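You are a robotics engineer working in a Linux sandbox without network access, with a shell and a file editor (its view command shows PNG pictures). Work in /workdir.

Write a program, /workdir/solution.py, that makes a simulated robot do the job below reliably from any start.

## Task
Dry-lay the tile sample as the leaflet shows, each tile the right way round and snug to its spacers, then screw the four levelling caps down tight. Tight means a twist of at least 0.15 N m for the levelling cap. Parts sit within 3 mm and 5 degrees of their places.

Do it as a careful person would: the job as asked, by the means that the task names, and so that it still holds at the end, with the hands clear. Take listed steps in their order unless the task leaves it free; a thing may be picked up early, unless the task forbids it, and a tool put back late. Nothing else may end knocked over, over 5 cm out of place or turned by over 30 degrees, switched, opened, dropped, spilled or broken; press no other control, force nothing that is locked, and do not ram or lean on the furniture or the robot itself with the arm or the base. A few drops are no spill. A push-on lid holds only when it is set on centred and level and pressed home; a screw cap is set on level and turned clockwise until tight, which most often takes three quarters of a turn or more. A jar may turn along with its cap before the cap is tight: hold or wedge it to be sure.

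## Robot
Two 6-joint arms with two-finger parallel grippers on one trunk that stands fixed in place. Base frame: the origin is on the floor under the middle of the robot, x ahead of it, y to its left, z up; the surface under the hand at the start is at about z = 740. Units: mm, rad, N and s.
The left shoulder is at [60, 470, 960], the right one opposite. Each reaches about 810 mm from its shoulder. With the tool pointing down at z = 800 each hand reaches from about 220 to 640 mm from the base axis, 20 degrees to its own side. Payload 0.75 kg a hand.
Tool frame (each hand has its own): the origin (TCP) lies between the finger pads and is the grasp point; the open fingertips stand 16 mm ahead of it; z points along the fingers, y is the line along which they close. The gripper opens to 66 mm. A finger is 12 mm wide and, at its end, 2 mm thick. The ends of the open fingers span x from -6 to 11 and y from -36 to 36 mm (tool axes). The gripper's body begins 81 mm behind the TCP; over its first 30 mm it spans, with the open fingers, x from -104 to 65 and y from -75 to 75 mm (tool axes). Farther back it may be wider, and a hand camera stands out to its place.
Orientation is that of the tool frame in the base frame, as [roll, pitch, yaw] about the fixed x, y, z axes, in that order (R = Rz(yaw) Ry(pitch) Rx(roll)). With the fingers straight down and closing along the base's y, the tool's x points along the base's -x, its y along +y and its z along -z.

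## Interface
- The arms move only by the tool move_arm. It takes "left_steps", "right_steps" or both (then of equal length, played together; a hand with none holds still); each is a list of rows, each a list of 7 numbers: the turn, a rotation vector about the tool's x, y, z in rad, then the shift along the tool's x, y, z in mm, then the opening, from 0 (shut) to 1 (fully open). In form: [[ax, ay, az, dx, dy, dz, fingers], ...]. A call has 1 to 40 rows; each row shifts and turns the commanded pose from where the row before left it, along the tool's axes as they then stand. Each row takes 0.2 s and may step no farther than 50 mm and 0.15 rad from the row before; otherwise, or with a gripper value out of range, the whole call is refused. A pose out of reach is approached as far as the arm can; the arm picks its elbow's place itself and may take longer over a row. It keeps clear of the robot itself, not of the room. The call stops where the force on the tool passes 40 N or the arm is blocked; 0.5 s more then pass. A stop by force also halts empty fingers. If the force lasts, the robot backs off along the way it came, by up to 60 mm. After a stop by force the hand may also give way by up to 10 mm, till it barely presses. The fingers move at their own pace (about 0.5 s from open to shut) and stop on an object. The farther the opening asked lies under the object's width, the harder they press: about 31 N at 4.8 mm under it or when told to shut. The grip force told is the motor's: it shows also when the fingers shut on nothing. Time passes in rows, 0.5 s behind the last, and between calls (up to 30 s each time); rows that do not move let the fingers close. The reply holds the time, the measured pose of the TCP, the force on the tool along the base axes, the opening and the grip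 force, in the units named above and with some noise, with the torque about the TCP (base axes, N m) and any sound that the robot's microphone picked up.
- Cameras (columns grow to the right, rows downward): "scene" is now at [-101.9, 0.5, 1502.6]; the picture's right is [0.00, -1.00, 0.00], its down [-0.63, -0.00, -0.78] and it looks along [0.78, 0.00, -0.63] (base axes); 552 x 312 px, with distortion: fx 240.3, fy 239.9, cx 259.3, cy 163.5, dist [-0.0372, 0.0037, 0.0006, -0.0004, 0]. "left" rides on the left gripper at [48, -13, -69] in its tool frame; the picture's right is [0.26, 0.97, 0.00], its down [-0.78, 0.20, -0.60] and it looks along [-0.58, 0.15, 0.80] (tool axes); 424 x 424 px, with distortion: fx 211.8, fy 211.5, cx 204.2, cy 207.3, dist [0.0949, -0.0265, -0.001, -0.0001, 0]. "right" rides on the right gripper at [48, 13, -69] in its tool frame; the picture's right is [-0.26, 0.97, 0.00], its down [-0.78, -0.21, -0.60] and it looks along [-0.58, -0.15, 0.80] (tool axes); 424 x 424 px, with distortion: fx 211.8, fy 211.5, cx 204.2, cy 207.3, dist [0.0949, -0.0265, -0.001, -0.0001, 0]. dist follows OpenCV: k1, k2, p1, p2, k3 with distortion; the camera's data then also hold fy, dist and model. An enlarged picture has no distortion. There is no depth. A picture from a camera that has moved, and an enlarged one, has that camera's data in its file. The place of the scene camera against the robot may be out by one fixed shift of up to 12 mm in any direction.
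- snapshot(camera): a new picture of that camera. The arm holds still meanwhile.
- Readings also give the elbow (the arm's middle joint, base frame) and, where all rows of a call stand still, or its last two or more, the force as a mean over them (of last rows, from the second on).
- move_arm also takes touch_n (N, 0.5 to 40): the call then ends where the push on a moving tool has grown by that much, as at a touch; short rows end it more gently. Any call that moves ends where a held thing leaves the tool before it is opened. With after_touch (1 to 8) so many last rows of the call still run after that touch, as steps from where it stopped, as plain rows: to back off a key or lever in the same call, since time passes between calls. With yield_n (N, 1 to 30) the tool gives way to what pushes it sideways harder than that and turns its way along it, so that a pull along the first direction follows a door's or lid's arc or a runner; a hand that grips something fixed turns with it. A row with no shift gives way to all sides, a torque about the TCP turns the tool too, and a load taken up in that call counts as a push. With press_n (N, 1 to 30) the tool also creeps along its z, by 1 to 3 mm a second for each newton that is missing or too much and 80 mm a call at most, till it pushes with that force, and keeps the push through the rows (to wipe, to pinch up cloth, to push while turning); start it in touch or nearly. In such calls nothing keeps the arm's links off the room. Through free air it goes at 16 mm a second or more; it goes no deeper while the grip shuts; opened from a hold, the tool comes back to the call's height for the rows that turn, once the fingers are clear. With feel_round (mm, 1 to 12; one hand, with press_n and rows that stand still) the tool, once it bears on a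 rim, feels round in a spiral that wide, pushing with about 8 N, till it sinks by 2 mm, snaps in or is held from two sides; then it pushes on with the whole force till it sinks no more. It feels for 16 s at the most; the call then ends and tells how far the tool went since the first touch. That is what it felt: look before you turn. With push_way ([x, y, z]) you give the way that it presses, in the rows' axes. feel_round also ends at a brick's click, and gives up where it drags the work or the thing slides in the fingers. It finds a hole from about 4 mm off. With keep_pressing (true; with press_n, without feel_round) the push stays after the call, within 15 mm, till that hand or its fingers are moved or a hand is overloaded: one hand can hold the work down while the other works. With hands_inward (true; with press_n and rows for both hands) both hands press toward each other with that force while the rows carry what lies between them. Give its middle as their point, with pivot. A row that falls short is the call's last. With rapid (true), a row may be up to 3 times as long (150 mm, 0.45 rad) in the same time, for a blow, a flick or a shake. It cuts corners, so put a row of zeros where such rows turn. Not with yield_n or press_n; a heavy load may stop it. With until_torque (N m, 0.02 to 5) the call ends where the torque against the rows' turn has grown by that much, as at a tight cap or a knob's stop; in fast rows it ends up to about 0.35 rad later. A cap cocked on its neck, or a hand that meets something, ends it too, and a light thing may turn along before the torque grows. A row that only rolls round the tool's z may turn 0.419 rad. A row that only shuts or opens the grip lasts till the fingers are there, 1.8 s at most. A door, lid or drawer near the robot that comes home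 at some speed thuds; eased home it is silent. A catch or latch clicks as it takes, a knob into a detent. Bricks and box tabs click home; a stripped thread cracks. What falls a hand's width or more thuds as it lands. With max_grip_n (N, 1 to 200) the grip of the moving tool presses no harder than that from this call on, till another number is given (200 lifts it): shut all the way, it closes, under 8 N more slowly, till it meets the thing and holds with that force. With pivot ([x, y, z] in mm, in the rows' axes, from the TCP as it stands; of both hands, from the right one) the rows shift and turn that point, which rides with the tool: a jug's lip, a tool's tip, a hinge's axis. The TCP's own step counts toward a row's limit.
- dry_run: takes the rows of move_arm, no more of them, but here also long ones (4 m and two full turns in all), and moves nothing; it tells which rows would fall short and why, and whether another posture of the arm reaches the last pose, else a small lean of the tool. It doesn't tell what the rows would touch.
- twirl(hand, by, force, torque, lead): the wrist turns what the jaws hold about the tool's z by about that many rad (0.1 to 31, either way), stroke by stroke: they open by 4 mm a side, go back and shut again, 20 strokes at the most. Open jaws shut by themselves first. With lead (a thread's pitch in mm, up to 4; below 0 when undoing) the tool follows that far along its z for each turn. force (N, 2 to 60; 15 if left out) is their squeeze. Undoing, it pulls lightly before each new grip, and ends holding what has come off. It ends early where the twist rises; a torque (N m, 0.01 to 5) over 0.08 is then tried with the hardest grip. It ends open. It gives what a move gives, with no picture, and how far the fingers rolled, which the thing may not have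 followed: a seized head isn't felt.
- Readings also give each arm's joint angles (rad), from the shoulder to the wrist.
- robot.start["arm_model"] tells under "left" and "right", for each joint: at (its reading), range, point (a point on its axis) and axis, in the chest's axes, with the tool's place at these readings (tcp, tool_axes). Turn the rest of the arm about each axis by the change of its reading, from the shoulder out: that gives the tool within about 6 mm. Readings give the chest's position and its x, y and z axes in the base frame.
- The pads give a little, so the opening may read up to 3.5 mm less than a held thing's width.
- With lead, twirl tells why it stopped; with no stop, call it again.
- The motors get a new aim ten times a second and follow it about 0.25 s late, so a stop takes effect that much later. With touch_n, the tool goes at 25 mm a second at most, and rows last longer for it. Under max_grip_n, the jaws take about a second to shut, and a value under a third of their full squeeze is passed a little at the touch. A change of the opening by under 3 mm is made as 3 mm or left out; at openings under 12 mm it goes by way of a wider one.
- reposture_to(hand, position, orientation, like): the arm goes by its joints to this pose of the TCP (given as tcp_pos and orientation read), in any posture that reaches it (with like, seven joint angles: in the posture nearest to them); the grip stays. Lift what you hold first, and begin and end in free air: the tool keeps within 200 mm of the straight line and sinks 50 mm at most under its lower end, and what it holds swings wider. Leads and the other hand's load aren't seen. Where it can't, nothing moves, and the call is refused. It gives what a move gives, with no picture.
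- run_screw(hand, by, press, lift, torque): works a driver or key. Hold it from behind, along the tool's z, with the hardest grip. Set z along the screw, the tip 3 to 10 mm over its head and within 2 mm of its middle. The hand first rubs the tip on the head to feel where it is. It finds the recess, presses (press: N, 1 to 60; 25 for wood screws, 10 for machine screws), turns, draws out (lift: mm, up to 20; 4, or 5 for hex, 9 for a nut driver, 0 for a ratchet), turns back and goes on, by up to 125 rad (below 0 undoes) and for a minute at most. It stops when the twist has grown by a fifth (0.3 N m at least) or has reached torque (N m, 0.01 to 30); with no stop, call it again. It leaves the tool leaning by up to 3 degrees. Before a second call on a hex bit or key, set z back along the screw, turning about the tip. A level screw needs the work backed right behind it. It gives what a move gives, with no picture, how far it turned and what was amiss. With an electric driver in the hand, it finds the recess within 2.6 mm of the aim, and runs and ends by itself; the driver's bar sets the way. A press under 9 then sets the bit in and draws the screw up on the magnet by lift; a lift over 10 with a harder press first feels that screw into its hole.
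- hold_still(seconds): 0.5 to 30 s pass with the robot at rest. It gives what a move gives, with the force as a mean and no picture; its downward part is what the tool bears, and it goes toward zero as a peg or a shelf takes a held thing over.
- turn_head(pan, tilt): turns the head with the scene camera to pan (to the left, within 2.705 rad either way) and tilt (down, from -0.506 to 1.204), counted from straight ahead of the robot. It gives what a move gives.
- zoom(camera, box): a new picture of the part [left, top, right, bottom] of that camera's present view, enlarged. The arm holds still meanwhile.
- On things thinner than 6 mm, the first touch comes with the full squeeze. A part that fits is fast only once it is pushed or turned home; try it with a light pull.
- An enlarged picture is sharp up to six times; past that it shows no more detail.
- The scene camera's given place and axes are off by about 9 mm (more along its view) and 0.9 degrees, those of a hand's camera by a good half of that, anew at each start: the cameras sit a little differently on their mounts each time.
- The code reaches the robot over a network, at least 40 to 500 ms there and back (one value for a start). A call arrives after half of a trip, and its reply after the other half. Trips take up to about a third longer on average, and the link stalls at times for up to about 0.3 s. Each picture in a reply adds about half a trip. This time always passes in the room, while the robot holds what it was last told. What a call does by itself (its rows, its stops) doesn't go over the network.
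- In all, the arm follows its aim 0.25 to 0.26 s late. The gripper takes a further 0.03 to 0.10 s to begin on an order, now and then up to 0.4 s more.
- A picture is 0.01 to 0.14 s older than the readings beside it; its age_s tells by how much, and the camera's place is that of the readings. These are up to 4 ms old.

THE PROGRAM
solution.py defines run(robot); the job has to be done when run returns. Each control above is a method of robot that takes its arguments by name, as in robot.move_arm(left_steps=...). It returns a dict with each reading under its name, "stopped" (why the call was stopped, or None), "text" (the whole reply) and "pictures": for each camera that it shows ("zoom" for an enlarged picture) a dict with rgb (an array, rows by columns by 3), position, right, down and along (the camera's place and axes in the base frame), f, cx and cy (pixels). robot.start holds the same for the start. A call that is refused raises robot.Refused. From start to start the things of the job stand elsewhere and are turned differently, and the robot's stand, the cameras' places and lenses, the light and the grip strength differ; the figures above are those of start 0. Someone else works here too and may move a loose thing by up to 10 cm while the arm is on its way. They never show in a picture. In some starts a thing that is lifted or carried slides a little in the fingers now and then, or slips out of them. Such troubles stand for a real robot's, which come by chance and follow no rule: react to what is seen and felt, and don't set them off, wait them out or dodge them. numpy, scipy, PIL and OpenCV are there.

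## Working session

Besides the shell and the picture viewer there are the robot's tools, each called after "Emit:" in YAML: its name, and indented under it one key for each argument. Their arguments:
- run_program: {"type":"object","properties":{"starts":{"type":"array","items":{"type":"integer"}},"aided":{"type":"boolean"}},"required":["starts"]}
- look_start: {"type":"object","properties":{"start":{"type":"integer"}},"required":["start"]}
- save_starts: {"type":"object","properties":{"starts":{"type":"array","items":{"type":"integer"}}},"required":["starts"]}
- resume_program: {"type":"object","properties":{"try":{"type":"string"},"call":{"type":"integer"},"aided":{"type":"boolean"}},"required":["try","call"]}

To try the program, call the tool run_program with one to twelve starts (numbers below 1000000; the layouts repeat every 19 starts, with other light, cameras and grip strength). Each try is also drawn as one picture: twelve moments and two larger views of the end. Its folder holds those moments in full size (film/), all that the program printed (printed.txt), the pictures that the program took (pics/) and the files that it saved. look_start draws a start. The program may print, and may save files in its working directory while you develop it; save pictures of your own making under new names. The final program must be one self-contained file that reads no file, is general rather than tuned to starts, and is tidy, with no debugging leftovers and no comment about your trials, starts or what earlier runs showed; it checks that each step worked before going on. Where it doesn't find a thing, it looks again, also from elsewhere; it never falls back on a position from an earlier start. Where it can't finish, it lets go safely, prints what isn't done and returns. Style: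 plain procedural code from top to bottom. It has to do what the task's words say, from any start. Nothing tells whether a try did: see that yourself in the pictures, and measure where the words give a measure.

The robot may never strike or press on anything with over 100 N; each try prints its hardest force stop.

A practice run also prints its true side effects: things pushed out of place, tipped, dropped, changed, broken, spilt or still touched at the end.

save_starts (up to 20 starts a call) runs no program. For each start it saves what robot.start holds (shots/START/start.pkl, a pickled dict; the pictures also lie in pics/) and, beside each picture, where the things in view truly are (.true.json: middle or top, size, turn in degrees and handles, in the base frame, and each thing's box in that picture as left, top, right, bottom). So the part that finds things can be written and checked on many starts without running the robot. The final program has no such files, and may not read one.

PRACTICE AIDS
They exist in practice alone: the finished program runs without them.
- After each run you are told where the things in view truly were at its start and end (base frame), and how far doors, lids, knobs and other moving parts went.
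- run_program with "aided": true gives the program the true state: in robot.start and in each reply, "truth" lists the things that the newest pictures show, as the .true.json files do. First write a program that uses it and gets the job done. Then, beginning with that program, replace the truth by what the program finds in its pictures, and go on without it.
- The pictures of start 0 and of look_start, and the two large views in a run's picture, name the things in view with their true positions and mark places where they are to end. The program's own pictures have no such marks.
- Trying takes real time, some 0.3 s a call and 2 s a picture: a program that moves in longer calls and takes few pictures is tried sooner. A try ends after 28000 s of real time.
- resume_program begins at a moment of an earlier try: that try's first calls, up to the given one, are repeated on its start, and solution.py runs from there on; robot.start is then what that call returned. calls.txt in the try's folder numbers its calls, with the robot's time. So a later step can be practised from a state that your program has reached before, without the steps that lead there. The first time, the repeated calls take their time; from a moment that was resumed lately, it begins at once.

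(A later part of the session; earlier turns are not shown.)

Emit:
run_program:
  starts: [0]
  aided: true

```text
start 0: the program ran to its end; ended at 30 s after 26 calls; force stops 0; side effects: none; picture: runs/003_start0/film.png
truly, at the start (base frame, mm): edge tile middle [435.0, 218.0, 748.0], turned 168.0 degrees; corner tile middle [401.0, 310.0, 748.0], turned 108.0 degrees; edge tile middle [408.0, -304.0, 748.0], turned 94.0 degrees; corner tile middle [421.0, -198.0, 748.0], turned 124.0 degrees; edge tile middle [672.0, 394.0, 748.0], turned -53.0 degrees; corner tile middle [533.0, 260.0, 748.0], turned -163.0 degrees; edge tile middle [546.0, -146.0, 748.0], turned 166.0 degrees; corner tile middle [488.0, -306.0, 748.0], turned 93.0 degrees; levelling cap middle [700.0, 286.0, 754.0], turned -130.0 degrees; levelling cap middle [625.0, 209.0, 754.0], turned 114.0 degrees; levelling cap middle [558.0, -285.0, 754.0], turned 114.0 degrees; levelling cap middle [657.0, -233.0, 754.0], turned -34.0 degrees
truly, at the end (base frame, mm): edge tile middle [435.0, 218.0, 748.0], turned 168.0 degrees; corner tile middle [401.0, 310.0, 748.0], turned 108.0 degrees; edge tile middle [408.0, -304.0, 748.0], turned 94.0 degrees; corner tile middle [421.0, -198.0, 748.0], turned 124.0 degrees; edge tile middle [672.0, 394.0, 748.0], turned -53.0 degrees; corner tile middle [533.0, 260.0, 748.0], turned -163.0 degrees; edge tile middle [546.0, -146.0, 748.0], turned 166.0 degrees; corner tile middle [488.0, -306.0, 748.0], turned 93.0 degrees; levelling cap middle [700.0, 286.0, 754.0], turned -130.0 degrees; levelling cap middle [625.0, 209.0, 754.0], turned 114.0 degrees; levelling cap middle [558.0, -285.0, 754.0], turned 114.0 degrees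; levelling cap middle [657.0, -233.0, 754.0], turned -34.0 degrees; leaflet middle [823.0, -85.0, 873.0], turned -93.0 degrees
width: 66.0
right_finger_force: 0.1
right_joint angles: [0.527, -0.251, 0.0, 2.051, 0.009, 1.34, 0.524]
right_elbow: [45.0, -477.9, 1264.9]
chest position: [-0.3, 0.1, 960.1]
chest axes: [[1.0, 0.0, 0.0], [0.0, 1.0, 0.0], [0.0, 0.0, 1.0]]
head pan, tilt: [0.0, 0.801]
{'stopped': None, 'text': 'left hand would fall short: row 1 (row 1: joint 2 at its end (1 is at the shoulder); short by 228.0 mm and 0.0 rad; no clear posture reaches the last pose from here)', 'left hand would fall short': 'row 1 (row 1: joint 2 at its end (1 is at the shoulder); short by 228.0 mm and 0.0 rad; no clear posture reaches the last pose from here)', 'truth': [{'name': 'edge tile', 'centre': [435.0, 218.0, 748.0], 'size': [58.0, 58.0, 16.0], 'yaw': 168.0, 'tilt': 0, 'foot_top_z': [740.0, 756.0]}, {'name': 'corner tile', 'centre': [401.0, 310.0, 748.0], 'size': [58.0, 58.0, 16.0], 'yaw': 108.0, 'tilt': 0, 'foot_top_z': [740.0, 756.0]}, {'name': 'edge tile', 'centre': [408.0, -304.0, 748.0], 'size': [58.0, 58.0, 16.0], 'yaw': 94.0, 'tilt': 0, 'foot_top_z': [740.0, 756.0]}, {'name': 'corner tile', 'centre': [421.0, -198.0, 748.0], 'size': [58.0, 58.0, 16.0], 'yaw': 124.0, 'tilt': 0, 'foot_top_z': [740.0, 756.0]}, {'name': 'edge tile', 'centre': [672.0, 394.0, 748.0], 'size': [58.0, 58.0, 16.0], 'yaw': -53.0, 'tilt': 0, 'foot_top_z': [740.0, 756.0]}, {'name': 'corner tile', 'centre': [533.0, 260.0, 748.0], 'size': [58.0, 58.0, 16.0], 'yaw': -163.0, 'tilt': 0, 'foot_top_z': [740.0, 756.0]}, {'name': 'edge tile', 'centre': [546.0, -146.0, 748.0], 'size': [58.0, 58.0, 16.0], 'yaw': 166.0, 'tilt': 0, 'foot_top_z': [740.0, 756.0]}, {'name': 'corner tile', 'centre': [488.0, -306.0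, 748.0], 'size': [58.0, 58.0, 16.0], 'yaw': 93.0, 'tilt': 0, 'foot_top_z': [740.0, 756.0]}, {'name': 'levelling cap', 'centre': [700.0, 286.0, 754.0], 'size': [36.0, 36.0, 28.0], 'yaw': -130.0, 'tilt': 0, 'foot_top_z': [740.0, 768.0]}, {'name': 'levelling cap', 'centre': [625.0, 209.0, 754.0], 'size': [36.0, 36.0, 28.0], 'yaw': 114.0, 'tilt': 0, 'foot_top_z': [740.0, 768.0]}, {'name': 'levelling cap', 'centre': [558.0, -285.0, 754.0], 'size': [36.0, 36.0, 28.0], 'yaw': 114.0, 'tilt': 0, 'foot_top_z': [740.0, 768.0]}, {'name': 'levelling cap', 'centre': [657.0, -233.0, 754.0], 'size': [36.0, 36.0, 28.0], 'yaw': -34.0, 'tilt': 0, 'foot_top_z': [740.0, 768.0]}, {'name': 'leaflet', 'centre': [823.0, -85.0, 873.0], 'size': [420.0, 193.0, 265.0], 'yaw': -93.0, 'tilt': 0, 'foot_top_z': [740.0, 1005.0]}], 'pictures': {}}
```

```bash
cd /workdir/runs/003_start0; ls . pics film; cat calls.txt | cut -c1-200; grep -v "^left_\|^right_\|^chest\|^head" printed.txt | cut -c1-700
```

```text
.:
calls.txt
film
film.png
pics
printed.txt
solution.py

film:
00_0s.png
01_6s.png
02_6s.png
03_6s.png
04_12s.png
05_12s.png
06_18s.png
07_18s.png
08_23s.png
09_30s.png
10_30s.png
11_30s.png

pics:
000_left.json
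000_left.png
000_right.json
000_right.png
000_scene.json
000_scene.png
005_scene.json
005_scene.png
006_zoom.json
006_zoom.png
007_zoom.json
007_zoom.png
009_left.json
009_left.png
010_zoom.json
010_zoom.png
013_left.json
013_left.png
014_zoom.json
014_zoom.png
016_left.json
016_left.png
020_left.json
020_left.png
021_zoom.json
021_zoom.png
024_left.json
024_left.png
025_zoom.json
025_zoom.png
1 2.1 s move_arm
2 4.5 s move_arm
3 5.9 s turn_head
4 6.2 s snapshot
5 6.8 s zoom
6 7.3 s zoom
7 10.8 s move_arm
8 11.1 s snapshot
9 11.6 s zoom
10 13.4 s move_arm
11 13.7 s snapshot
12 14.2 s zoom
13 15.8 s move_arm
14 16.2 s snapshot
15 17.8 s move_arm
16 20.3 s move_arm
17 20.7 s snapshot
18 21.1 s zoom
19 23.4 s move_arm
20 23.7 s snapshot
21 24.2 s zoom
22 25.6 s move_arm
23 26.6 s move_arm
24 27.7 s move_arm
25 29.5 s hold_still
26 29.8 s dry_run
left cmd [ 300.  330. 1000.] got [ 2.3 -2.5 -1.7] [-0.32  0.11 -0.09] None [6.0, -3.4, 1.3] 2.1 []
clock: 2.1
left joints allow a turn about the tool's z of: [3.491, -2.443]
dict_keys(['stopped', 'text', 'clock', 'left_tcp_pos', 'left_orientation', 'left_force', 'left_ft_torque', 'left_grip_width', 'left_finger_force', 'left_joint angles', 'left_elbow', 'right_tcp_pos', 'right_orientation', 'right_force', 'right_ft_torque', 'right_grip_width', 'right_finger_force', 'right_joint angles', 'right_elbow', "left joints allow a turn about the tool's z of", 'chest position', 'chest axes', 'head pan, tilt', 'truth', 'pictures'])
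right cmd [ 300. -330. 1000.] got [-1.3  1.3 -1. ] [0.21 0.17 0.09] None [6.1, 4.7, 2.3] 4.5 []
clock: 5.9
taken dict_keys(['stopped', 'text', 'taken', 'truth', 'pictures'])
3.45 times; it has an f, cx and cy of its own {'position': array([-109.2,    0. , 1490. ]), 'right': array([ 0., -1.,  0.]), 'down': array([-0.72, -0.  , -0.7 ]), 'along': array([ 0.7 ,  0.  , -0.72]), 'f': 829.7, 'cx': 185.9, 'cy': 309.4, 'age_s': 0.132, 'rgb': (315, 552, 3)}
left cmd [520.  20. 900.] got [-35.4  50.9  11.4] [0.43 0.92 0.09] None [-6.9, 5.8, -0.2] 10.8 []
left cmd [480.  20. 830.] got [-31.2  47.6  13.4] [-0.21  0.23 -0.09] None [7.8, -6.6, 0.0] 13.4 []
2.16 times; it has an f, cx and cy of its own {'position': array([398.6,  56.8, 914.9]), 'right': array([-0.25,  0.97,  0.  ]), 'down': array([0.78, 0.2 , 0.59]), 'along': array([ 0.57,  0.15, -0.81]), 'f': 458.3, 'cx': 159.0, 'cy': 165.1, 'age_s': 0.132, 'rgb': (424, 424, 3)}
left cmd [480.  20. 830.] got [-31.8  49.3  17. ] [ 0.09  0.23 -0.09] None [-8.7, 9.0, -0.4] 15.8 []
left cmd [480.  20. 830.] got [-31.7  49.1  17. ] [ 0.09  0.23 -0.09] None [-5.8, 6.9, 0.2] 17.8 []
left cmd [420. 240. 830.] got [-35.3  45.7  11.8] [0.03 0.57 0.03] None [6.5, -3.9, -2.9] 20.3 []
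left cmd [590. 230. 830.] got [-39.9  46.2  15.7] [-0.32  0.63 -0.03] None [-10.3, 4.2, 0.3] 23.4 []
left cmd [590. 230. 830.] got [-38.7  45.9  16. ] [-0.32  0.52 -0.03] None [-10.4, 4.4, 1.2] 25.6 []
left cmd [590. 230. 830.] got [-38.6  45.9  16. ] [-0.32  0.52 -0.03] None [-11.1, 3.4, 0.1] 26.6 []
left cmd [590. 230. 830.] got [-38.5  45.9  16.1] [-0.32  0.52 -0.03] None [-9.2, 3.3, 0.6] 27.7 []
clock: 29.5
{'stopped': None, 'text': 'left hand would fall short: row 1 (row 1: joint 2 at its end (1 is at the shoulder); short by 228.0 mm and 0.0 rad; no clear posture reaches the last pose from here)', 'left hand would fall short': 'row 1 (row 1: joint 2 at its end (1 is at the shoulder); short by 228.0 mm and 0.0 rad; no clear posture reaches the last pose from here)', 'truth': [{'name': 'edge tile', 'centre': [435.0, 218.0, 748.0], 'size': [58.0, 58.0, 16.0], 'yaw': 168.0, 'tilt': 0, 'foot_top_z': [740.0, 756.0]}, {'name': 'corner tile', 'centre': [401.0, 310.0, 748.0], 'size': [58.0, 58.0, 16.0], 'yaw': 108.0, 'tilt': 0, 'foot_top_z': [740.0, 756.0]}, {'name': 'edge tile', 'centre': [408.0, -304
```

View /workdir/runs/003_start0/film.png

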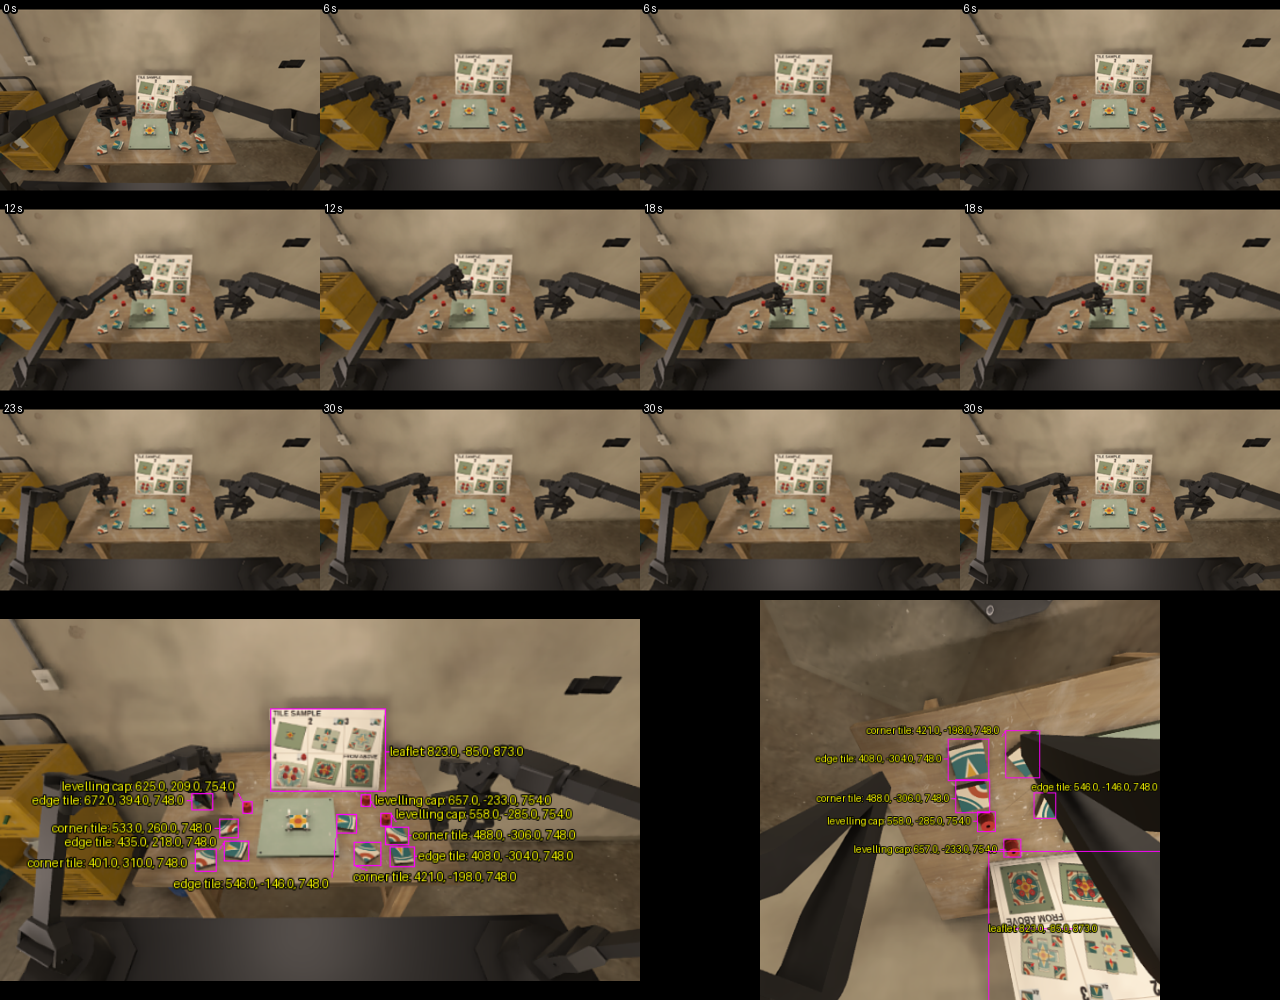

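```bash
cd /workdir/runs/003_start0/pics; python3 -c "
from PIL import Image
a=Image.open('006_zoom.png');b=Image.open('007_zoom.png');print(a.size,b.size)
a.resize((a.width*2,a.height*2),Image.LANCZOS).save('/workdir/t1.png')
b.resize((b.width*2,b.height*2),Image.LANCZOS).save('/workdir/t2.png')
ims=[Image.open(f) for f in ['009_left.png','010_zoom.png','013_left.png','014_zoom.png','016_left.png','020_left.png','021_zoom.png','024_left.png','025_zoom.png']]
m=Image.new('RGB',(424*3,424*3))
for i,x in enumerate(ims): m.paste(x,(i%3*424,i//3*424))
m.save('/workdir/t3.png')
"; grep -n "reach\|short" ../printed.txt | cut -c1-300
```

```text
(552, 315) (552, 315)
79:{'stopped': None, 'text': 'left hand would fall short: row 1 (row 1: joint 2 at its end (1 is at the shoulder); short by 228.0 mm and 0.0 rad; no clear posture reaches the last pose from here)', 'left hand would fall short': 'row 1 (row 1: joint 2 at its end (1 is at the shoulder); short by 228.0
```

View /workdir/t1.png

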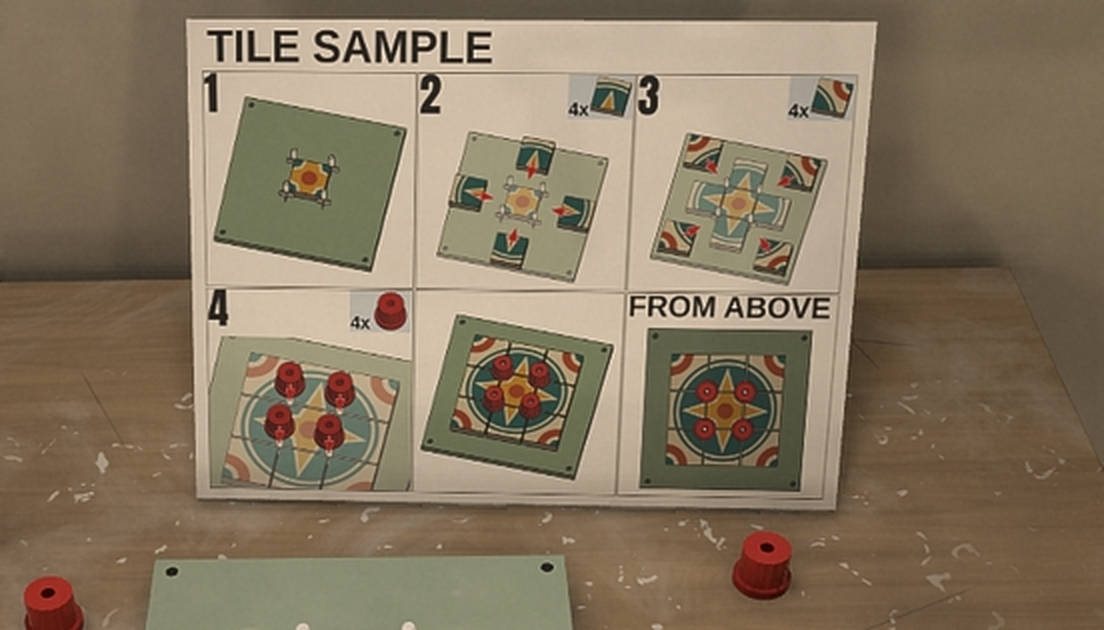

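View /workdir/t2.png

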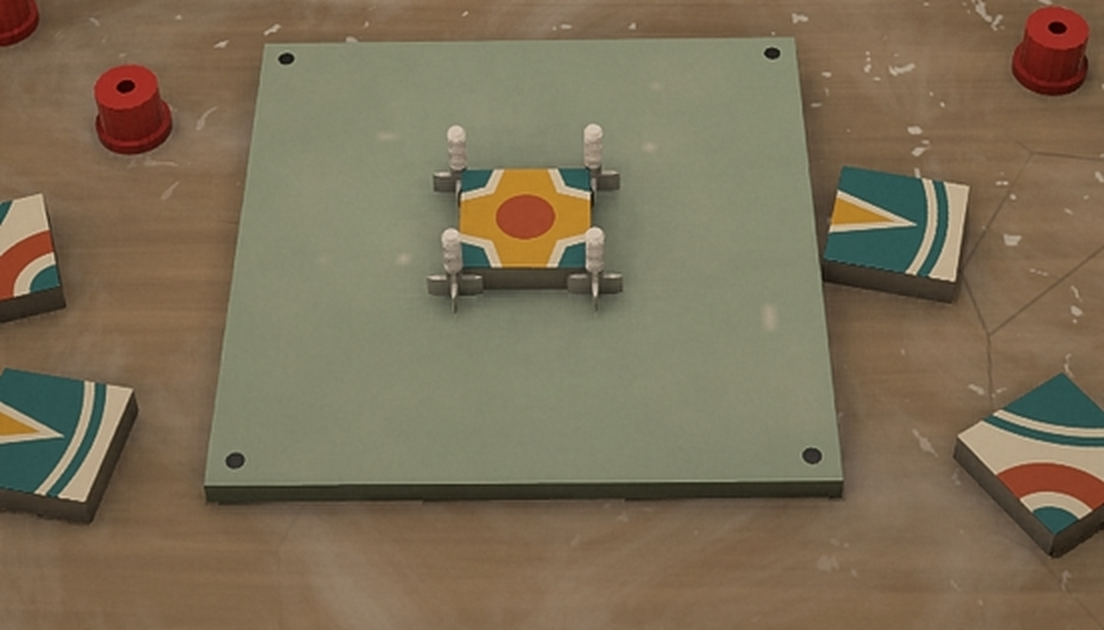

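View /workdir/t3.png

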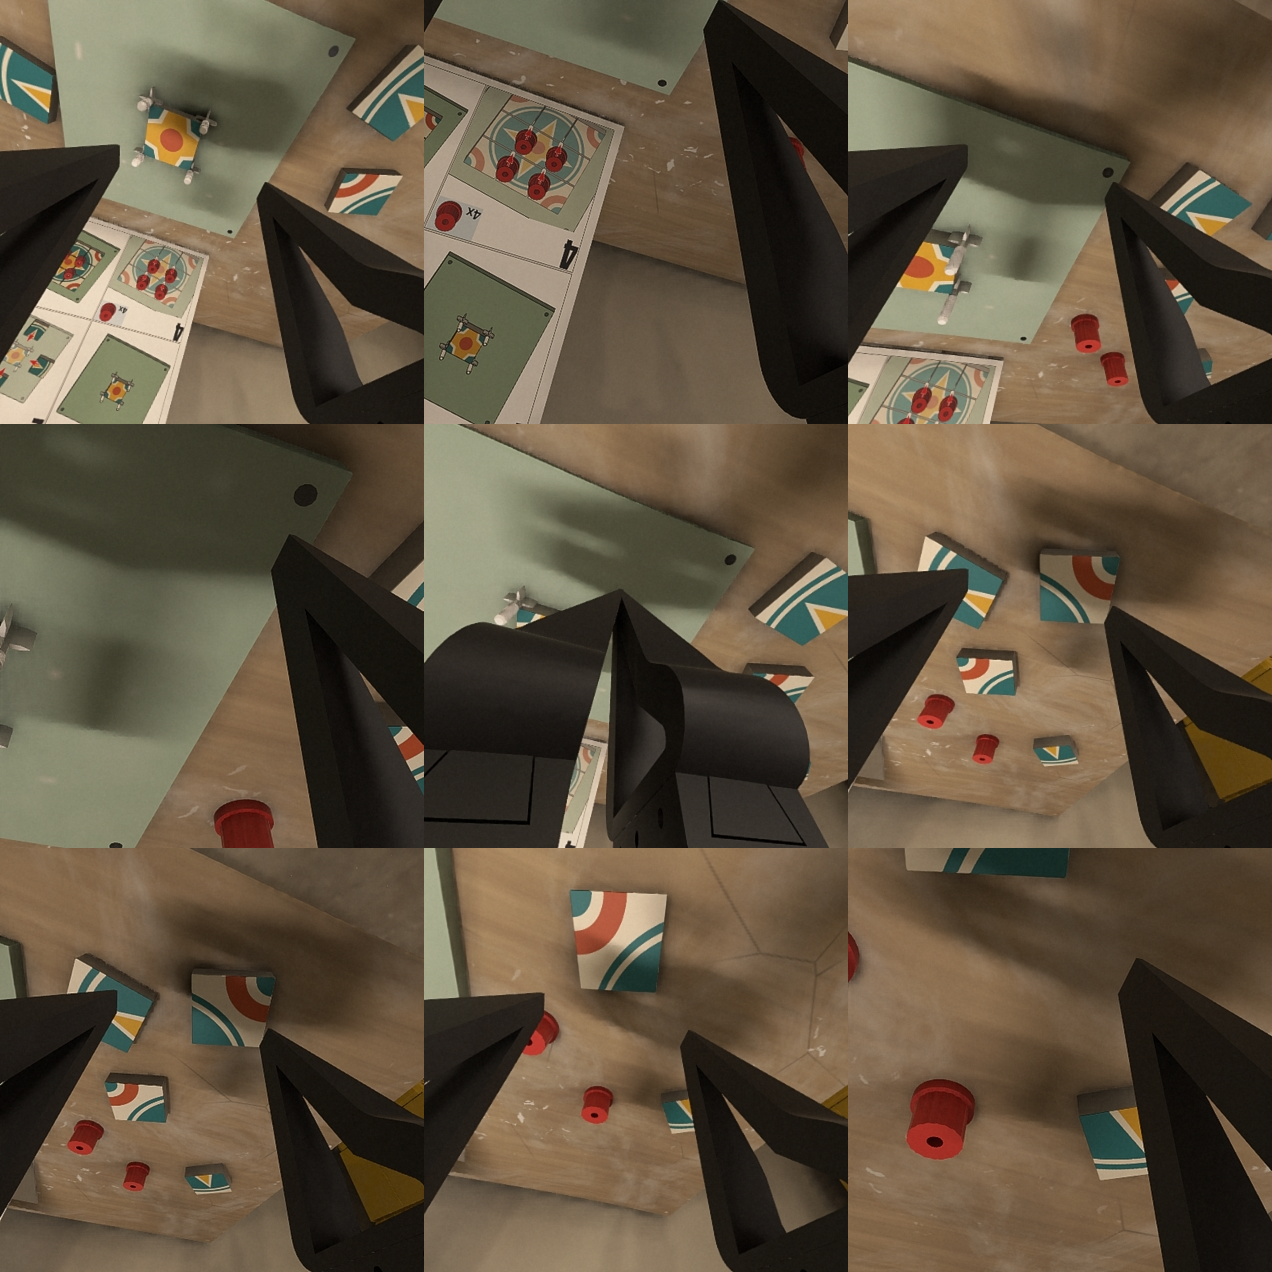

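```bash
cd /workdir; cat > q1.py <<'E'
import json,pickle,numpy as np,cv2
def ray(p,uv):
    K=np.array([[p['f'],0,p['cx']],[0,p.get('fy',p['f']),p['cy']],[0,0,1]])
    n=cv2.undistortPoints(np.array(uv,float).reshape(-1,1,2),K,np.array(p.get('dist',[0]*5),float)).reshape(-1,2)
    return n[:,:1]*p['right']+n[:,1:]*p['down']+p['along']
def onz(p,uv,z):
    d=ray(p,uv);return p['position']+d*((z-p['position'][2])/d[:,2:])
for s in range(19):
    st=pickle.load(open(f'shots/{s}/start.pkl','rb'));p=st['pictures']['scene']
    im=p['rgb'].astype(float)
    H,W=im.shape[:2]
    uv=np.stack(np.meshgrid(np.arange(W),np.arange(H)),-1).reshape(-1,2)
    P=onz(p,uv,766).reshape(H,W,3)
    R,G,B=im[...,0],im[...,1],im[...,2]
    m=(R>150)&(G>0.55*R)&(B<0.35*R)&(abs(P[...,1])<130)&(P[...,0]>350)&(P[...,0]<650)
    n,lab,stt,c=cv2.connectedComponentsWithStats(m.astype(np.uint8))
    k=1+np.argmax(stt[1:,4]); C=P[lab==k].mean(0)
    # error of camera from boxes
    e=[]
    for t in json.load(open(f'shots/{s}/pics/000_scene.true.json'))['things']:
        if 'box' in t and 'tile' in t['name']:
            b=t['box'];e.append(onz(p,[[(b[0]+b[2])/2,(b[1]+b[3])/2]],748)[0]-t['centre'])
    e=np.median(e,0)
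    C=C-e
    print(s,C[:2].round(),'err',e[:2].round(),'dL %.0f dR %.0f'%(np.hypot(C[0]-60,C[1]-470),np.hypot(C[0]-60,C[1]+470)))
E
python3 q1.py; cat runs/003_start0/pics/007_zoom.json; sed -n 1,22p runs/003_start0/printed.txt | cut -c1-200
```

```text
0 [546.  24.] err [-14. -13.] dL 660 dR 693
1 [544. -78.] err [-5. 17.] dL 732 dR 623
2 [545.  21.] err [22. 22.] dL 661 dR 690
3 [544.  19.] err [ 8. 26.] dL 662 dR 688
4 [548.  20.] err [14. 16.] dL 664 dR 692
5 [542. -78.] err [-20.   2.] dL 730 dR 621
6 [445. -29.] err [13.  7.] dL 630 dR 585
7 [496. -29.] err [25. -0.] dL 662 dR 620
8 [496. -30.] err [ 9. -1.] dL 664 dR 620
9 [546.  21.] err [-3. -8.] dL 661 dR 691
10 [493. -30.] err [ -4. -14.] dL 661 dR 618
11 [495. -29.] err [ 29. -14.] dL 662 dR 620
12 [546. -79.] err [ 33. -14.] dL 733 dR 624
13 [546.  21.] err [  7. -10.] dL 662 dR 691
14 [546.  25.] err [14.  1.] dL 658 dR 694
15 [494. -25.] err [-14.  -2.] dL 658 dR 621
16 [540.  26.] err [15. 12.] dL 654 dR 690
17 [544.  20.] err [-8. 17.] dL 661 dR 689
18 [546.  23.] err [13. -6.] dL 660 dR 692
{"position": [-109.2, 0.0, 1490.0], "right": [0.0006, -1.0, 0.0], "down": [-0.718, -0.0005, -0.696], "along": [0.696, 0.0004, -0.718], "f": 1074.6, "cx": 272.6, "cy": 60.4, "age_s": 0.122}left cmd [ 300.  330. 1000.] got [ 2.3 -2.5 -1.7] [-0.32  0.11 -0.09] None [6.0, -3.4, 1.3] 2.1 []
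clock: 2.1
left_tcp_pos: [302.3, 327.5, 998.3]
left_orientation: [-3.136, -0.002, 3.14]
left_force: [6.0, -3.4, 1.3]
left_ft_torque: [0.02, 0.09, 0.11]
left_grip_width: 66.0
left_finger_force: 0.1
left_joint angles: [0.529, -0.234, 0.0, 2.03, 0.005, 1.344, 0.525]
left_elbow: [50.1, 476.0, 1266.1]
right_tcp_pos: [325.6, -136.5, 1013.6]
right_orientation: [-3.124, -0.012, -3.137]
right_force: [0.8, 1.4, 0.4]
right_ft_torque: [-0.03, 0.01, 0.04]
right_grip_width: 66.0
right_finger_force: 0.0
right_joint angles: [0.899, 0.25, 0.0, 1.398, 0.0, 1.518, 0.894]
right_elbow: [142.2, -366.8, 1235.8]
left joints allow a turn about the tool's z of: [3.491, -2.443]
chest position: [-0.3, 0.1, 960.1]
chest axes: [[1.0, 0.0, 0.0], [0.0, 1.0, 0.0], [0.0, 0.0, 1.0]]
head pan, tilt: [0.005, 0.677]
```

```bash
mkdir -p /workdir/dev; cd /workdir; cat > dev/kin.py <<'E'
import numpy as np, pickle
from scipy.spatial.transform import Rotation as Rot
np.set_printoptions(precision=2,suppress=True,linewidth=200)
def Rof(o): return Rot.from_euler('xyz',o).as_matrix()
def Rx(a): c,s=np.cos(a),np.sin(a); return np.array([[1,0,0],[0,c,-s],[0,s,c]])
def Ry(a): c,s=np.cos(a),np.sin(a); return np.array([[c,0,s],[0,1,0],[-s,0,c]])
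def Rz(a): c,s=np.cos(a),np.sin(a); return np.array([[c,-s,0],[s,c,0],[0,0,1]])
def rv(R): return Rot.from_matrix(R).as_rotvec()
def Rv(v): return Rot.from_rotvec(v).as_matrix()
DOWN=np.diag([-1.,1,-1])
SG={'left':-1,'right':1}
L1,L2,L3,OFF=305.85,300.,199.8,np.arctan2(59.55,300)
R0=Ry(np.pi/2)
def shoulder(h): return np.array([60.,-470*SG[h],960])
def fk(h,q):
    s=SG[h];A=Rz(s*q[0]);B=A@Ry(q[1]+OFF-np.pi/2);C=A@Ry(q[1]+q[2]-np.pi/2)
    D=C@Rx(s*q[3])@Ry(q[4])@Rx(s*q[5])
    return shoulder(h)+L1*B[:,0]+L2*C[:,0]+L3*D[:,0],D@R0
def ik(h,p,R):
    s=SG[h];w=p-L3*R[:,2]-shoulder(h);d=np.linalg.norm(w)
    if d>L1+L2: return None,d
    az=np.arctan2(w[1],w[0]);el=np.arcsin(w[2]/d)
    bend=np.arccos((d*d-L1*L1-L2*L2)/(2*L1*L2))
    up=el+np.arctan2(L2*np.sin(bend),L1+L2*np.cos(bend))
    q2=np.pi/2-OFF-up;q3=bend+OFF
    M=(Rz(az)@Ry(q2+q3-np.pi/2)).T@R@R0.T
    return np.array([s*az,q2,q3,s*np.arctan2(M[1,0],-M[2,0]),np.arccos(np.clip(M[0,0],-1,1)),s*np.arctan2(M[0,1],M[0,2])]),d
def q6(r,h): q=r[h+'_joint angles']; return np.array(q[:2]+q[3:])
def lean(az,tilt,flip=False):
    """tool leaning its tip towards azimuth az"""
    R=Rz(az)@Ry(-tilt)@DOWN
    return R@Rz(np.pi) if flip else R
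def radial(h,p): d=np.array(p[:2])-shoulder(h)[:2]; return np.arctan2(d[1],d[0])
def rows_to(p0,Ra,p1,Rb,g,step=30,astep=0.12):
    v=rv(Ra.T@Rb)
    n=int(max(1,np.ceil(np.linalg.norm(p1-p0)/step),np.ceil(np.linalg.norm(v)/astep)))
    rows=[];R=Ra
    for i in range(n):
        rows.append([*(v/n),*(R.T@((p1-p0)/n)),g]); R=R@Rv(v/n)
    return [[float(x) for x in r] for r in rows]
E
python3 -c "
from dev.kin import *
for s in range(3):
  st=pickle.load(open(f'shots/{s}/start.pkl','rb'))
  for h in SG:
    q=q6(st,h);p,R=fk(h,q);print(p-st[h+'_tcp_pos'],np.degrees(rv(R@Rof(st[h+'_orientation']).T)),(ik(h,p,R)[0]-q))
"
cat > dev/e2.py <<'E'
def run(robot):
    st=robot.start
    cmd={h:(np.array(st[h+'_tcp_pos']),Rof(st[h+'_orientation'])) for h in ('left','right')}
    log=[];last={}
    def go(h,p,R,g=1):
        p=np.array(p,float)
        qc,d=ik(h,p,R)
        if d>600: print('skip',p,d); return False
        r=robot.move_arm(**{h+'_steps':rows_to(*cmd[h],p,R,g)})
        cmd[h]=(p,R);last['r']=r
        print(h,p,'d %.0f'%d,'got',np.array(r[h+'_tcp_pos'])-p,'dq',np.degrees(q6(r,h)-qc),r['stopped'],r[h+'_force'])
        log.append(('move',h,p,R,g,{k:v for k,v in r.items() if k!='truth'}))
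        return True
    def pic(c,box=None):
        r=robot.snapshot(camera=c) if box is None else robot.zoom(camera=c,box=box)
        log.append(('pic',c,box,list(r['pictures'].values())[0]))
    rad=np.radians
    go('left',[300,330,1000],DOWN)
    go('right',[300,-330,1000],DOWN)
    robot.turn_head(pan=0,tilt=0.8)
    pic('scene',[150,130,380,260])
    pic('scene',[210,155,302,207])
    # gripper shape
    go('left',[350,120,1000],DOWN); pic('scene',[130,60,330,260])
    go('left',[350,120,1000],Rz(rad(-90))@DOWN); pic('scene',[130,60,330,260])
    go('left',[350,120,1050],Rz(rad(-90))@Ry(-1.2)@DOWN); pic('scene',[70,40,290,240])
    go('left',[450,150,930],lean(rad(-40),0.3))
    rng=np.random.default_rng(0)
    for h in ('left','right'):
        s=SG[h]
        for i in range(22):
            while True:
                t=rad(rng.uniform(0,35));az=rad(s*43+rng.uniform(-45,45))
                p=np.array([546,22,0.])+[rng.uniform(-100,20),-s*rng.uniform(-20,90),rng.uniform(850,930)]
                R=lean(az,t)
                cam=p+R@[48,13*s,-69];al=R@[-.58,-.15*s,.8];v=np.array([546,22,766])-cam
                if ik(h,p,R)[1]<597 and v@al/np.linalg.norm(v)>0.72 and (v@(R@[-.78,-.2*s,-.6]))<-0.15*np.linalg.norm(v): break
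            go(h,p,R);pic(h)
        go(h,[380,-s*250,900],lean(s*0.6,0));pic(h,[60,0,360,300])
        go(h,[300,-s*330,1000],DOWN)
    pickle.dump(log,open('log.pkl','wb'))
E
cat dev/kin.py dev/e2.py > solution.py; timeout 100 python3 -c "
from dev.kin import *
rad=np.radians;rng=np.random.default_rng(0)
for h in SG:
  s=SG[h];n=0
  for i in range(3000):
                t=rad(rng.uniform(0,35));az=rad(s*43+rng.uniform(-45,45))
                p=np.array([546,22,0.])+[rng.uniform(-100,20),-s*rng.uniform(-20,90),rng.uniform(850,930)]
                R=lean(az,t)
                cam=p+R@[48,13*s,-69];al=R@[-.58,-.15*s,.8];v=np.array([546,22,766])-cam
                if ik(h,p,R)[1]<597 and v@al/np.linalg.norm(v)>0.72 and (v@(R@[-.78,-.2*s,-.6]))<-0.15*np.linalg.norm(v): n+=1
  print(n)
"
```

```text
[ 0.07  0.08 -0.39] [-0.01  0.01 -0.02] [ 0. -0. -0. -0.  0. -0.]
[-0.2   0.55 -0.05] [0.08 0.09 0.06] [-0. -0.  0. -0. -0. -0.]
[ 0.46  0.39 -0.22] [0.02 0.   0.04] [ 0. -0.  0.  0. -0.  0.]
[ 0.1   0.11 -0.29] [-0.07  0.08  0.13] [ 0.  0.  0. -0. -0.  0.]
[-0.16 -0.28  0.2 ] [ 0.01 -0.06 -0.13] [ 0. -0. -0.  0.  0.  0.]
[ 0.16 -0.04 -0.14] [-0.05  0.04  0.07] [ 0. -0.  0.  0. -0.  0.]
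1783
1222
```

Emit:
run_program:
  starts: [0]

```text
start 0: the program ran to its end; ended at 141 s after 106 calls; force stops 0; side effects: none; picture: runs/004_start0/film.png
truly, at the start (base frame, mm): edge tile middle [435.0, 218.0, 748.0], turned 168.0 degrees; corner tile middle [401.0, 310.0, 748.0], turned 108.0 degrees; edge tile middle [408.0, -304.0, 748.0], turned 94.0 degrees; corner tile middle [421.0, -198.0, 748.0], turned 124.0 degrees; edge tile middle [672.0, 394.0, 748.0], turned -53.0 degrees; corner tile middle [533.0, 260.0, 748.0], turned -163.0 degrees; edge tile middle [546.0, -146.0, 748.0], turned 166.0 degrees; corner tile middle [488.0, -306.0, 748.0], turned 93.0 degrees; levelling cap middle [700.0, 286.0, 754.0], turned -130.0 degrees; levelling cap middle [625.0, 209.0, 754.0], turned 114.0 degrees; levelling cap middle [558.0, -285.0, 754.0], turned 114.0 degrees; levelling cap middle [657.0, -233.0, 754.0], turned -34.0 degrees
truly, at the end (base frame, mm): edge tile middle [435.0, 218.0, 748.0], turned 168.0 degrees; corner tile middle [401.0, 310.0, 748.0], turned 108.0 degrees; edge tile middle [408.0, -304.0, 748.0], turned 94.0 degrees; corner tile middle [421.0, -198.0, 748.0], turned 124.0 degrees; edge tile middle [672.0, 394.0, 748.0], turned -53.0 degrees; corner tile middle [533.0, 260.0, 748.0], turned -163.0 degrees; edge tile middle [546.0, -146.0, 748.0], turned 166.0 degrees; corner tile middle [488.0, -306.0, 748.0], turned 93.0 degrees; levelling cap middle [700.0, 286.0, 754.0], turned -130.0 degrees; levelling cap middle [625.0, 209.0, 754.0], turned 114.0 degrees; levelling cap middle [558.0, -285.0, 754.0], turned 114.0 degrees; levelling cap middle [657.0, -233.0, 754.0], turned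 -34.0 degrees
ne [-8.6, -9.1, 0.9]
right [456.42 -35.93 913.13] d 563 got [ -0.92  -3.57 -11.53] dq [-0.27  0.86  0.46  0.07  0.19  0.37] None [-3.3, -3.5, -3.3]
right [462.67 -35.42 915.69] d 534 got [ -0.57   1.02 -10.89] dq [ 0.    1.69 -1.18 -0.05  1.07  0.01] None [10.5, 10.3, -0.6]
right [496.89 -65.77 927.92] d 519 got [  1.41   0.17 -10.82] dq [-0.01  1.59 -1.12 -0.7   0.83  0.81] None [11.6, 8.3, -0.7]
right [538.12 -20.78 857.51] d 583 got [-0.12 -1.92 -0.91] dq [-0.26 -0.2   0.43  0.47  0.1  -0.72] None [-12.1, -13.5, 0.2]
right [450.83 -36.26 895.52] d 491 got [ 2.37 -2.04 -8.22] dq [-0.22  1.16 -0.69 -0.27  0.73  0.61] None [8.0, 9.1, -2.7]
right [543.59 -67.67 878.04] d 541 got [-3.99 -1.13 -0.84] dq [ 0.02 -0.56  1.06  0.32 -0.11  0.03] None [-10.9, -7.6, -0.1]
right [507.46  39.36 863.07] d 594 got [-1.56  0.54  0.63] dq [ 0.05  0.4  -1.22  0.71  1.2  -1.07] None [-10.8, -15.4, 0.0]
right [512.82  17.53 894.62] d 581 got [-1.72  0.67 -5.82] dq [ 0.1   0.81 -0.56 -0.11  0.54  0.36] None [-9.4, -8.2, -1.4]
right [516.8  -34.58 860.92] d 548 got [ 2.    0.58 -0.82] dq [-0.21  0.26 -0.38  0.33 -0.18 -0.3 ] None [2.9, 2.8, 0.1]
right [503.19  13.82 855.81] d 565 got [-4.89  1.08 -0.71] dq [ 0.41 -0.43  0.86 -0.3  -0.13  0.46] None [-12.0, -10.8, 0.5]
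right [473.88 -40.36 901.5 ] d 560 got [  0.72   0.16 -11.1 ] dq [-0.11  1.04  0.09  0.31 -0.55 -0.48] None [10.9, 11.6, -0.4]
right [488.33 -15.18 884.14] d 573 got [-0.03 -1.92 -0.84] dq [-0.17 -0.21  0.43  0.47 -0.03 -0.63] None [-10.0, -13.9, -1.0]
right [502.01 -48.64 904.45] d 530 got [ -0.91   0.84 -12.35] dq [ 0.16  1.44 -0.47 -0.23  0.28  0.68] None [10.4, 11.4, -2.1]
right [528.95 -58.43 915.82] d 552 got [-2.55 -0.17 -1.72] dq [ 0.14 -0.24  0.66 -0.08 -0.1   0.49] None [-11.9, -8.5, -0.7]
right [563.66 -21.2  928.67] d 588 got [-0.36 -2.   -2.27] dq [-0.2   0.16  0.04  0.23  0.43 -0.19] None [-14.4, -11.7, -1.8]
right [552.62 -27.46 878.51] d 583 got [2.28 2.06 5.79] dq [ 0.05  0.46 -1.99 -0.23  1.04  0.86] None [2.0, 1.6, 2.2]
right [503.11  13.59 862.49] d 563 got [ -1.31   1.21 -15.09] dq [ 0.08  2.05 -1.45  0.22  0.88 -0.13] None [12.6, 14.3, -2.2]
right [469.79 -27.99 913.11] d 548 got [ -0.59  -2.51 -17.61] dq [-0.27  1.71 -0.17  0.66  0.31 -0.82] None [2.3, 3.3, -5.0]
right [ 380. -250.  900.] d 413 got [ 0.4  4.6 -3.3] dq [ 0.27  0.79 -0.33  0.4  -0.32  0.44] None [7.5, 6.2, -1.4]
right [ 300. -330. 1000.] d 367 got [ 0.9  2.8 -1.1] dq [ 0.17  0.44 -0.18  0.4  -0.35 -0.75] None [6.1, 4.5, 1.0]
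```

```bash
cd /workdir; cat > dev/mont.py <<'E'
import sys
from PIL import Image
def mont(ims,cols,out,scale=1):
    ims=[Image.open(i) if isinstance(i,str) else (i if isinstance(i,Image.Image) else Image.fromarray(i)) for i in ims]
    if scale!=1: ims=[i.resize((int(i.width*scale),int(i.height*scale)),Image.LANCZOS) for i in ims]
    w=max(i.width for i in ims);h=max(i.height for i in ims)
    m=Image.new('RGB',(w*cols,h*((len(ims)+cols-1)//cols)))
    for k,x in enumerate(ims): m.paste(x,(k%cols*w,k//cols*h))
    m.save(out)
if __name__=='__main__': mont(sys.argv[3:],int(sys.argv[1]),'/workdir/t.png',float(sys.argv[2]))
E
cd runs/004_start0; ls . ; ls pics/*zoom*png; python3 ../../dev/mont.py 3 1 $(ls pics/*zoom*png | sed -n 1,6p)
```

```text
calls.txt
film
film.png
log.pkl
pics
printed.txt
solution.py
pics/005_zoom.png
pics/006_zoom.png
pics/008_zoom.png
pics/011_zoom.png
pics/013_zoom.png
pics/070_zoom.png
pics/126_zoom.png
```

View /workdir/t.png

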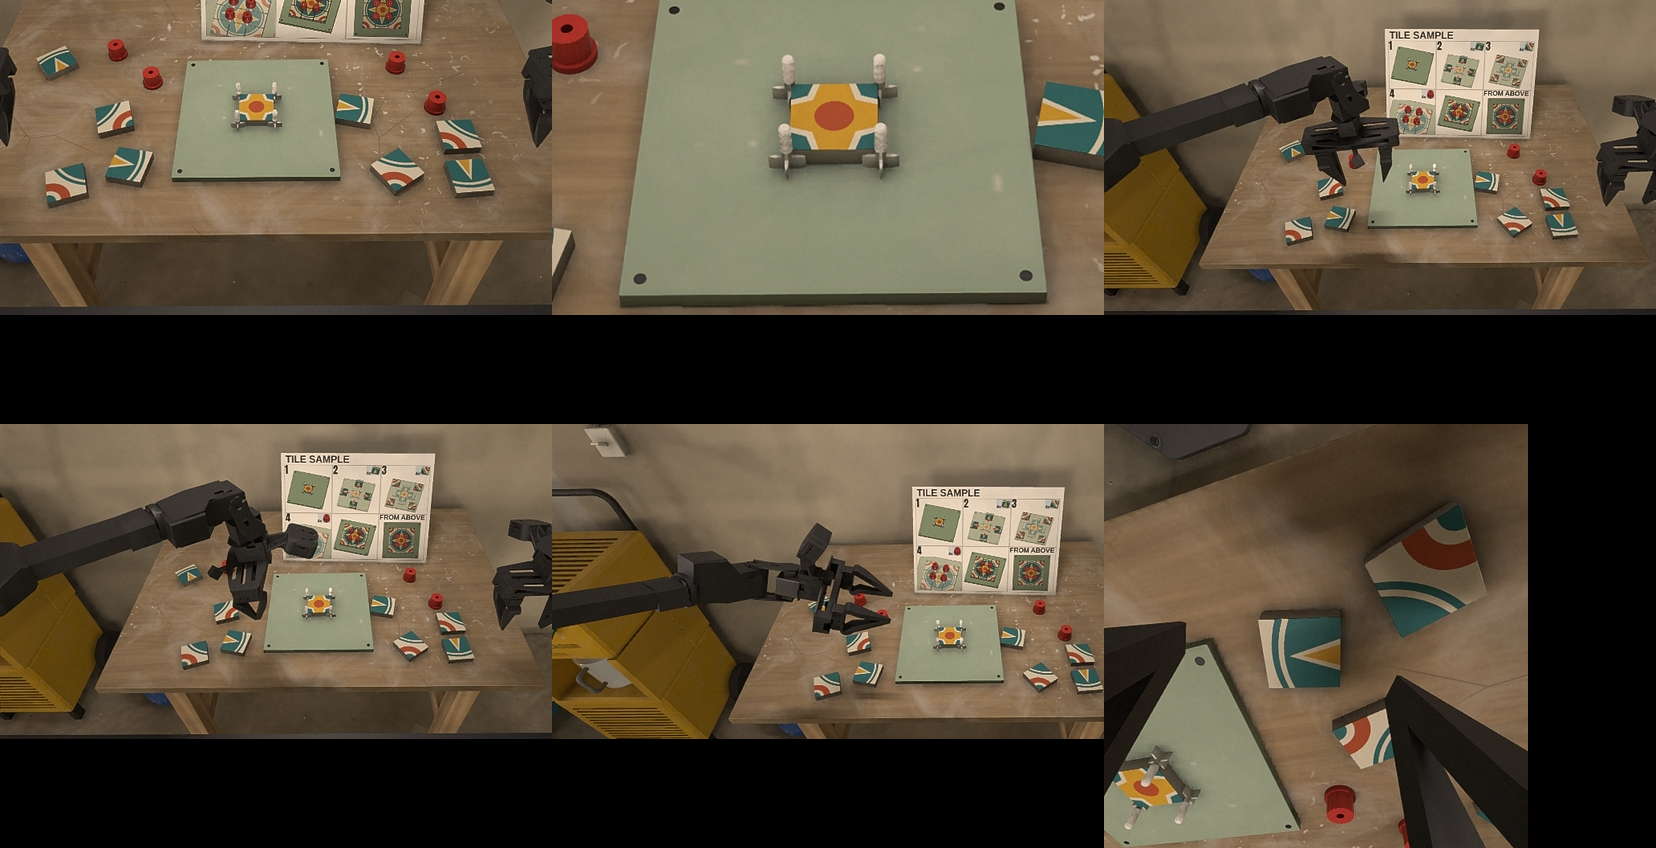

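```bash
cd /workdir/runs/004_start0/pics; python3 -c "
from PIL import Image,ImageOps
import sys; sys.path.insert(0,'/workdir')
from dev.mont import mont
g=lambda i:i.point(lambda v:int(255*(v/255)**0.55))
mont([g(Image.open('008_zoom.png').crop((170,50,340,200))),g(Image.open('011_zoom.png').crop((170,50,340,200))),g(Image.open('013_zoom.png').crop((190,80,360,230)))],3,'/workdir/t.png',3.2)
import glob
f=sorted(glob.glob('*left.png'))[1:9]+sorted(glob.glob('*right.png'))[1:5]
mont(f,4,'/workdir/t2.png',0.9)
"
```

```text
(no output)
```

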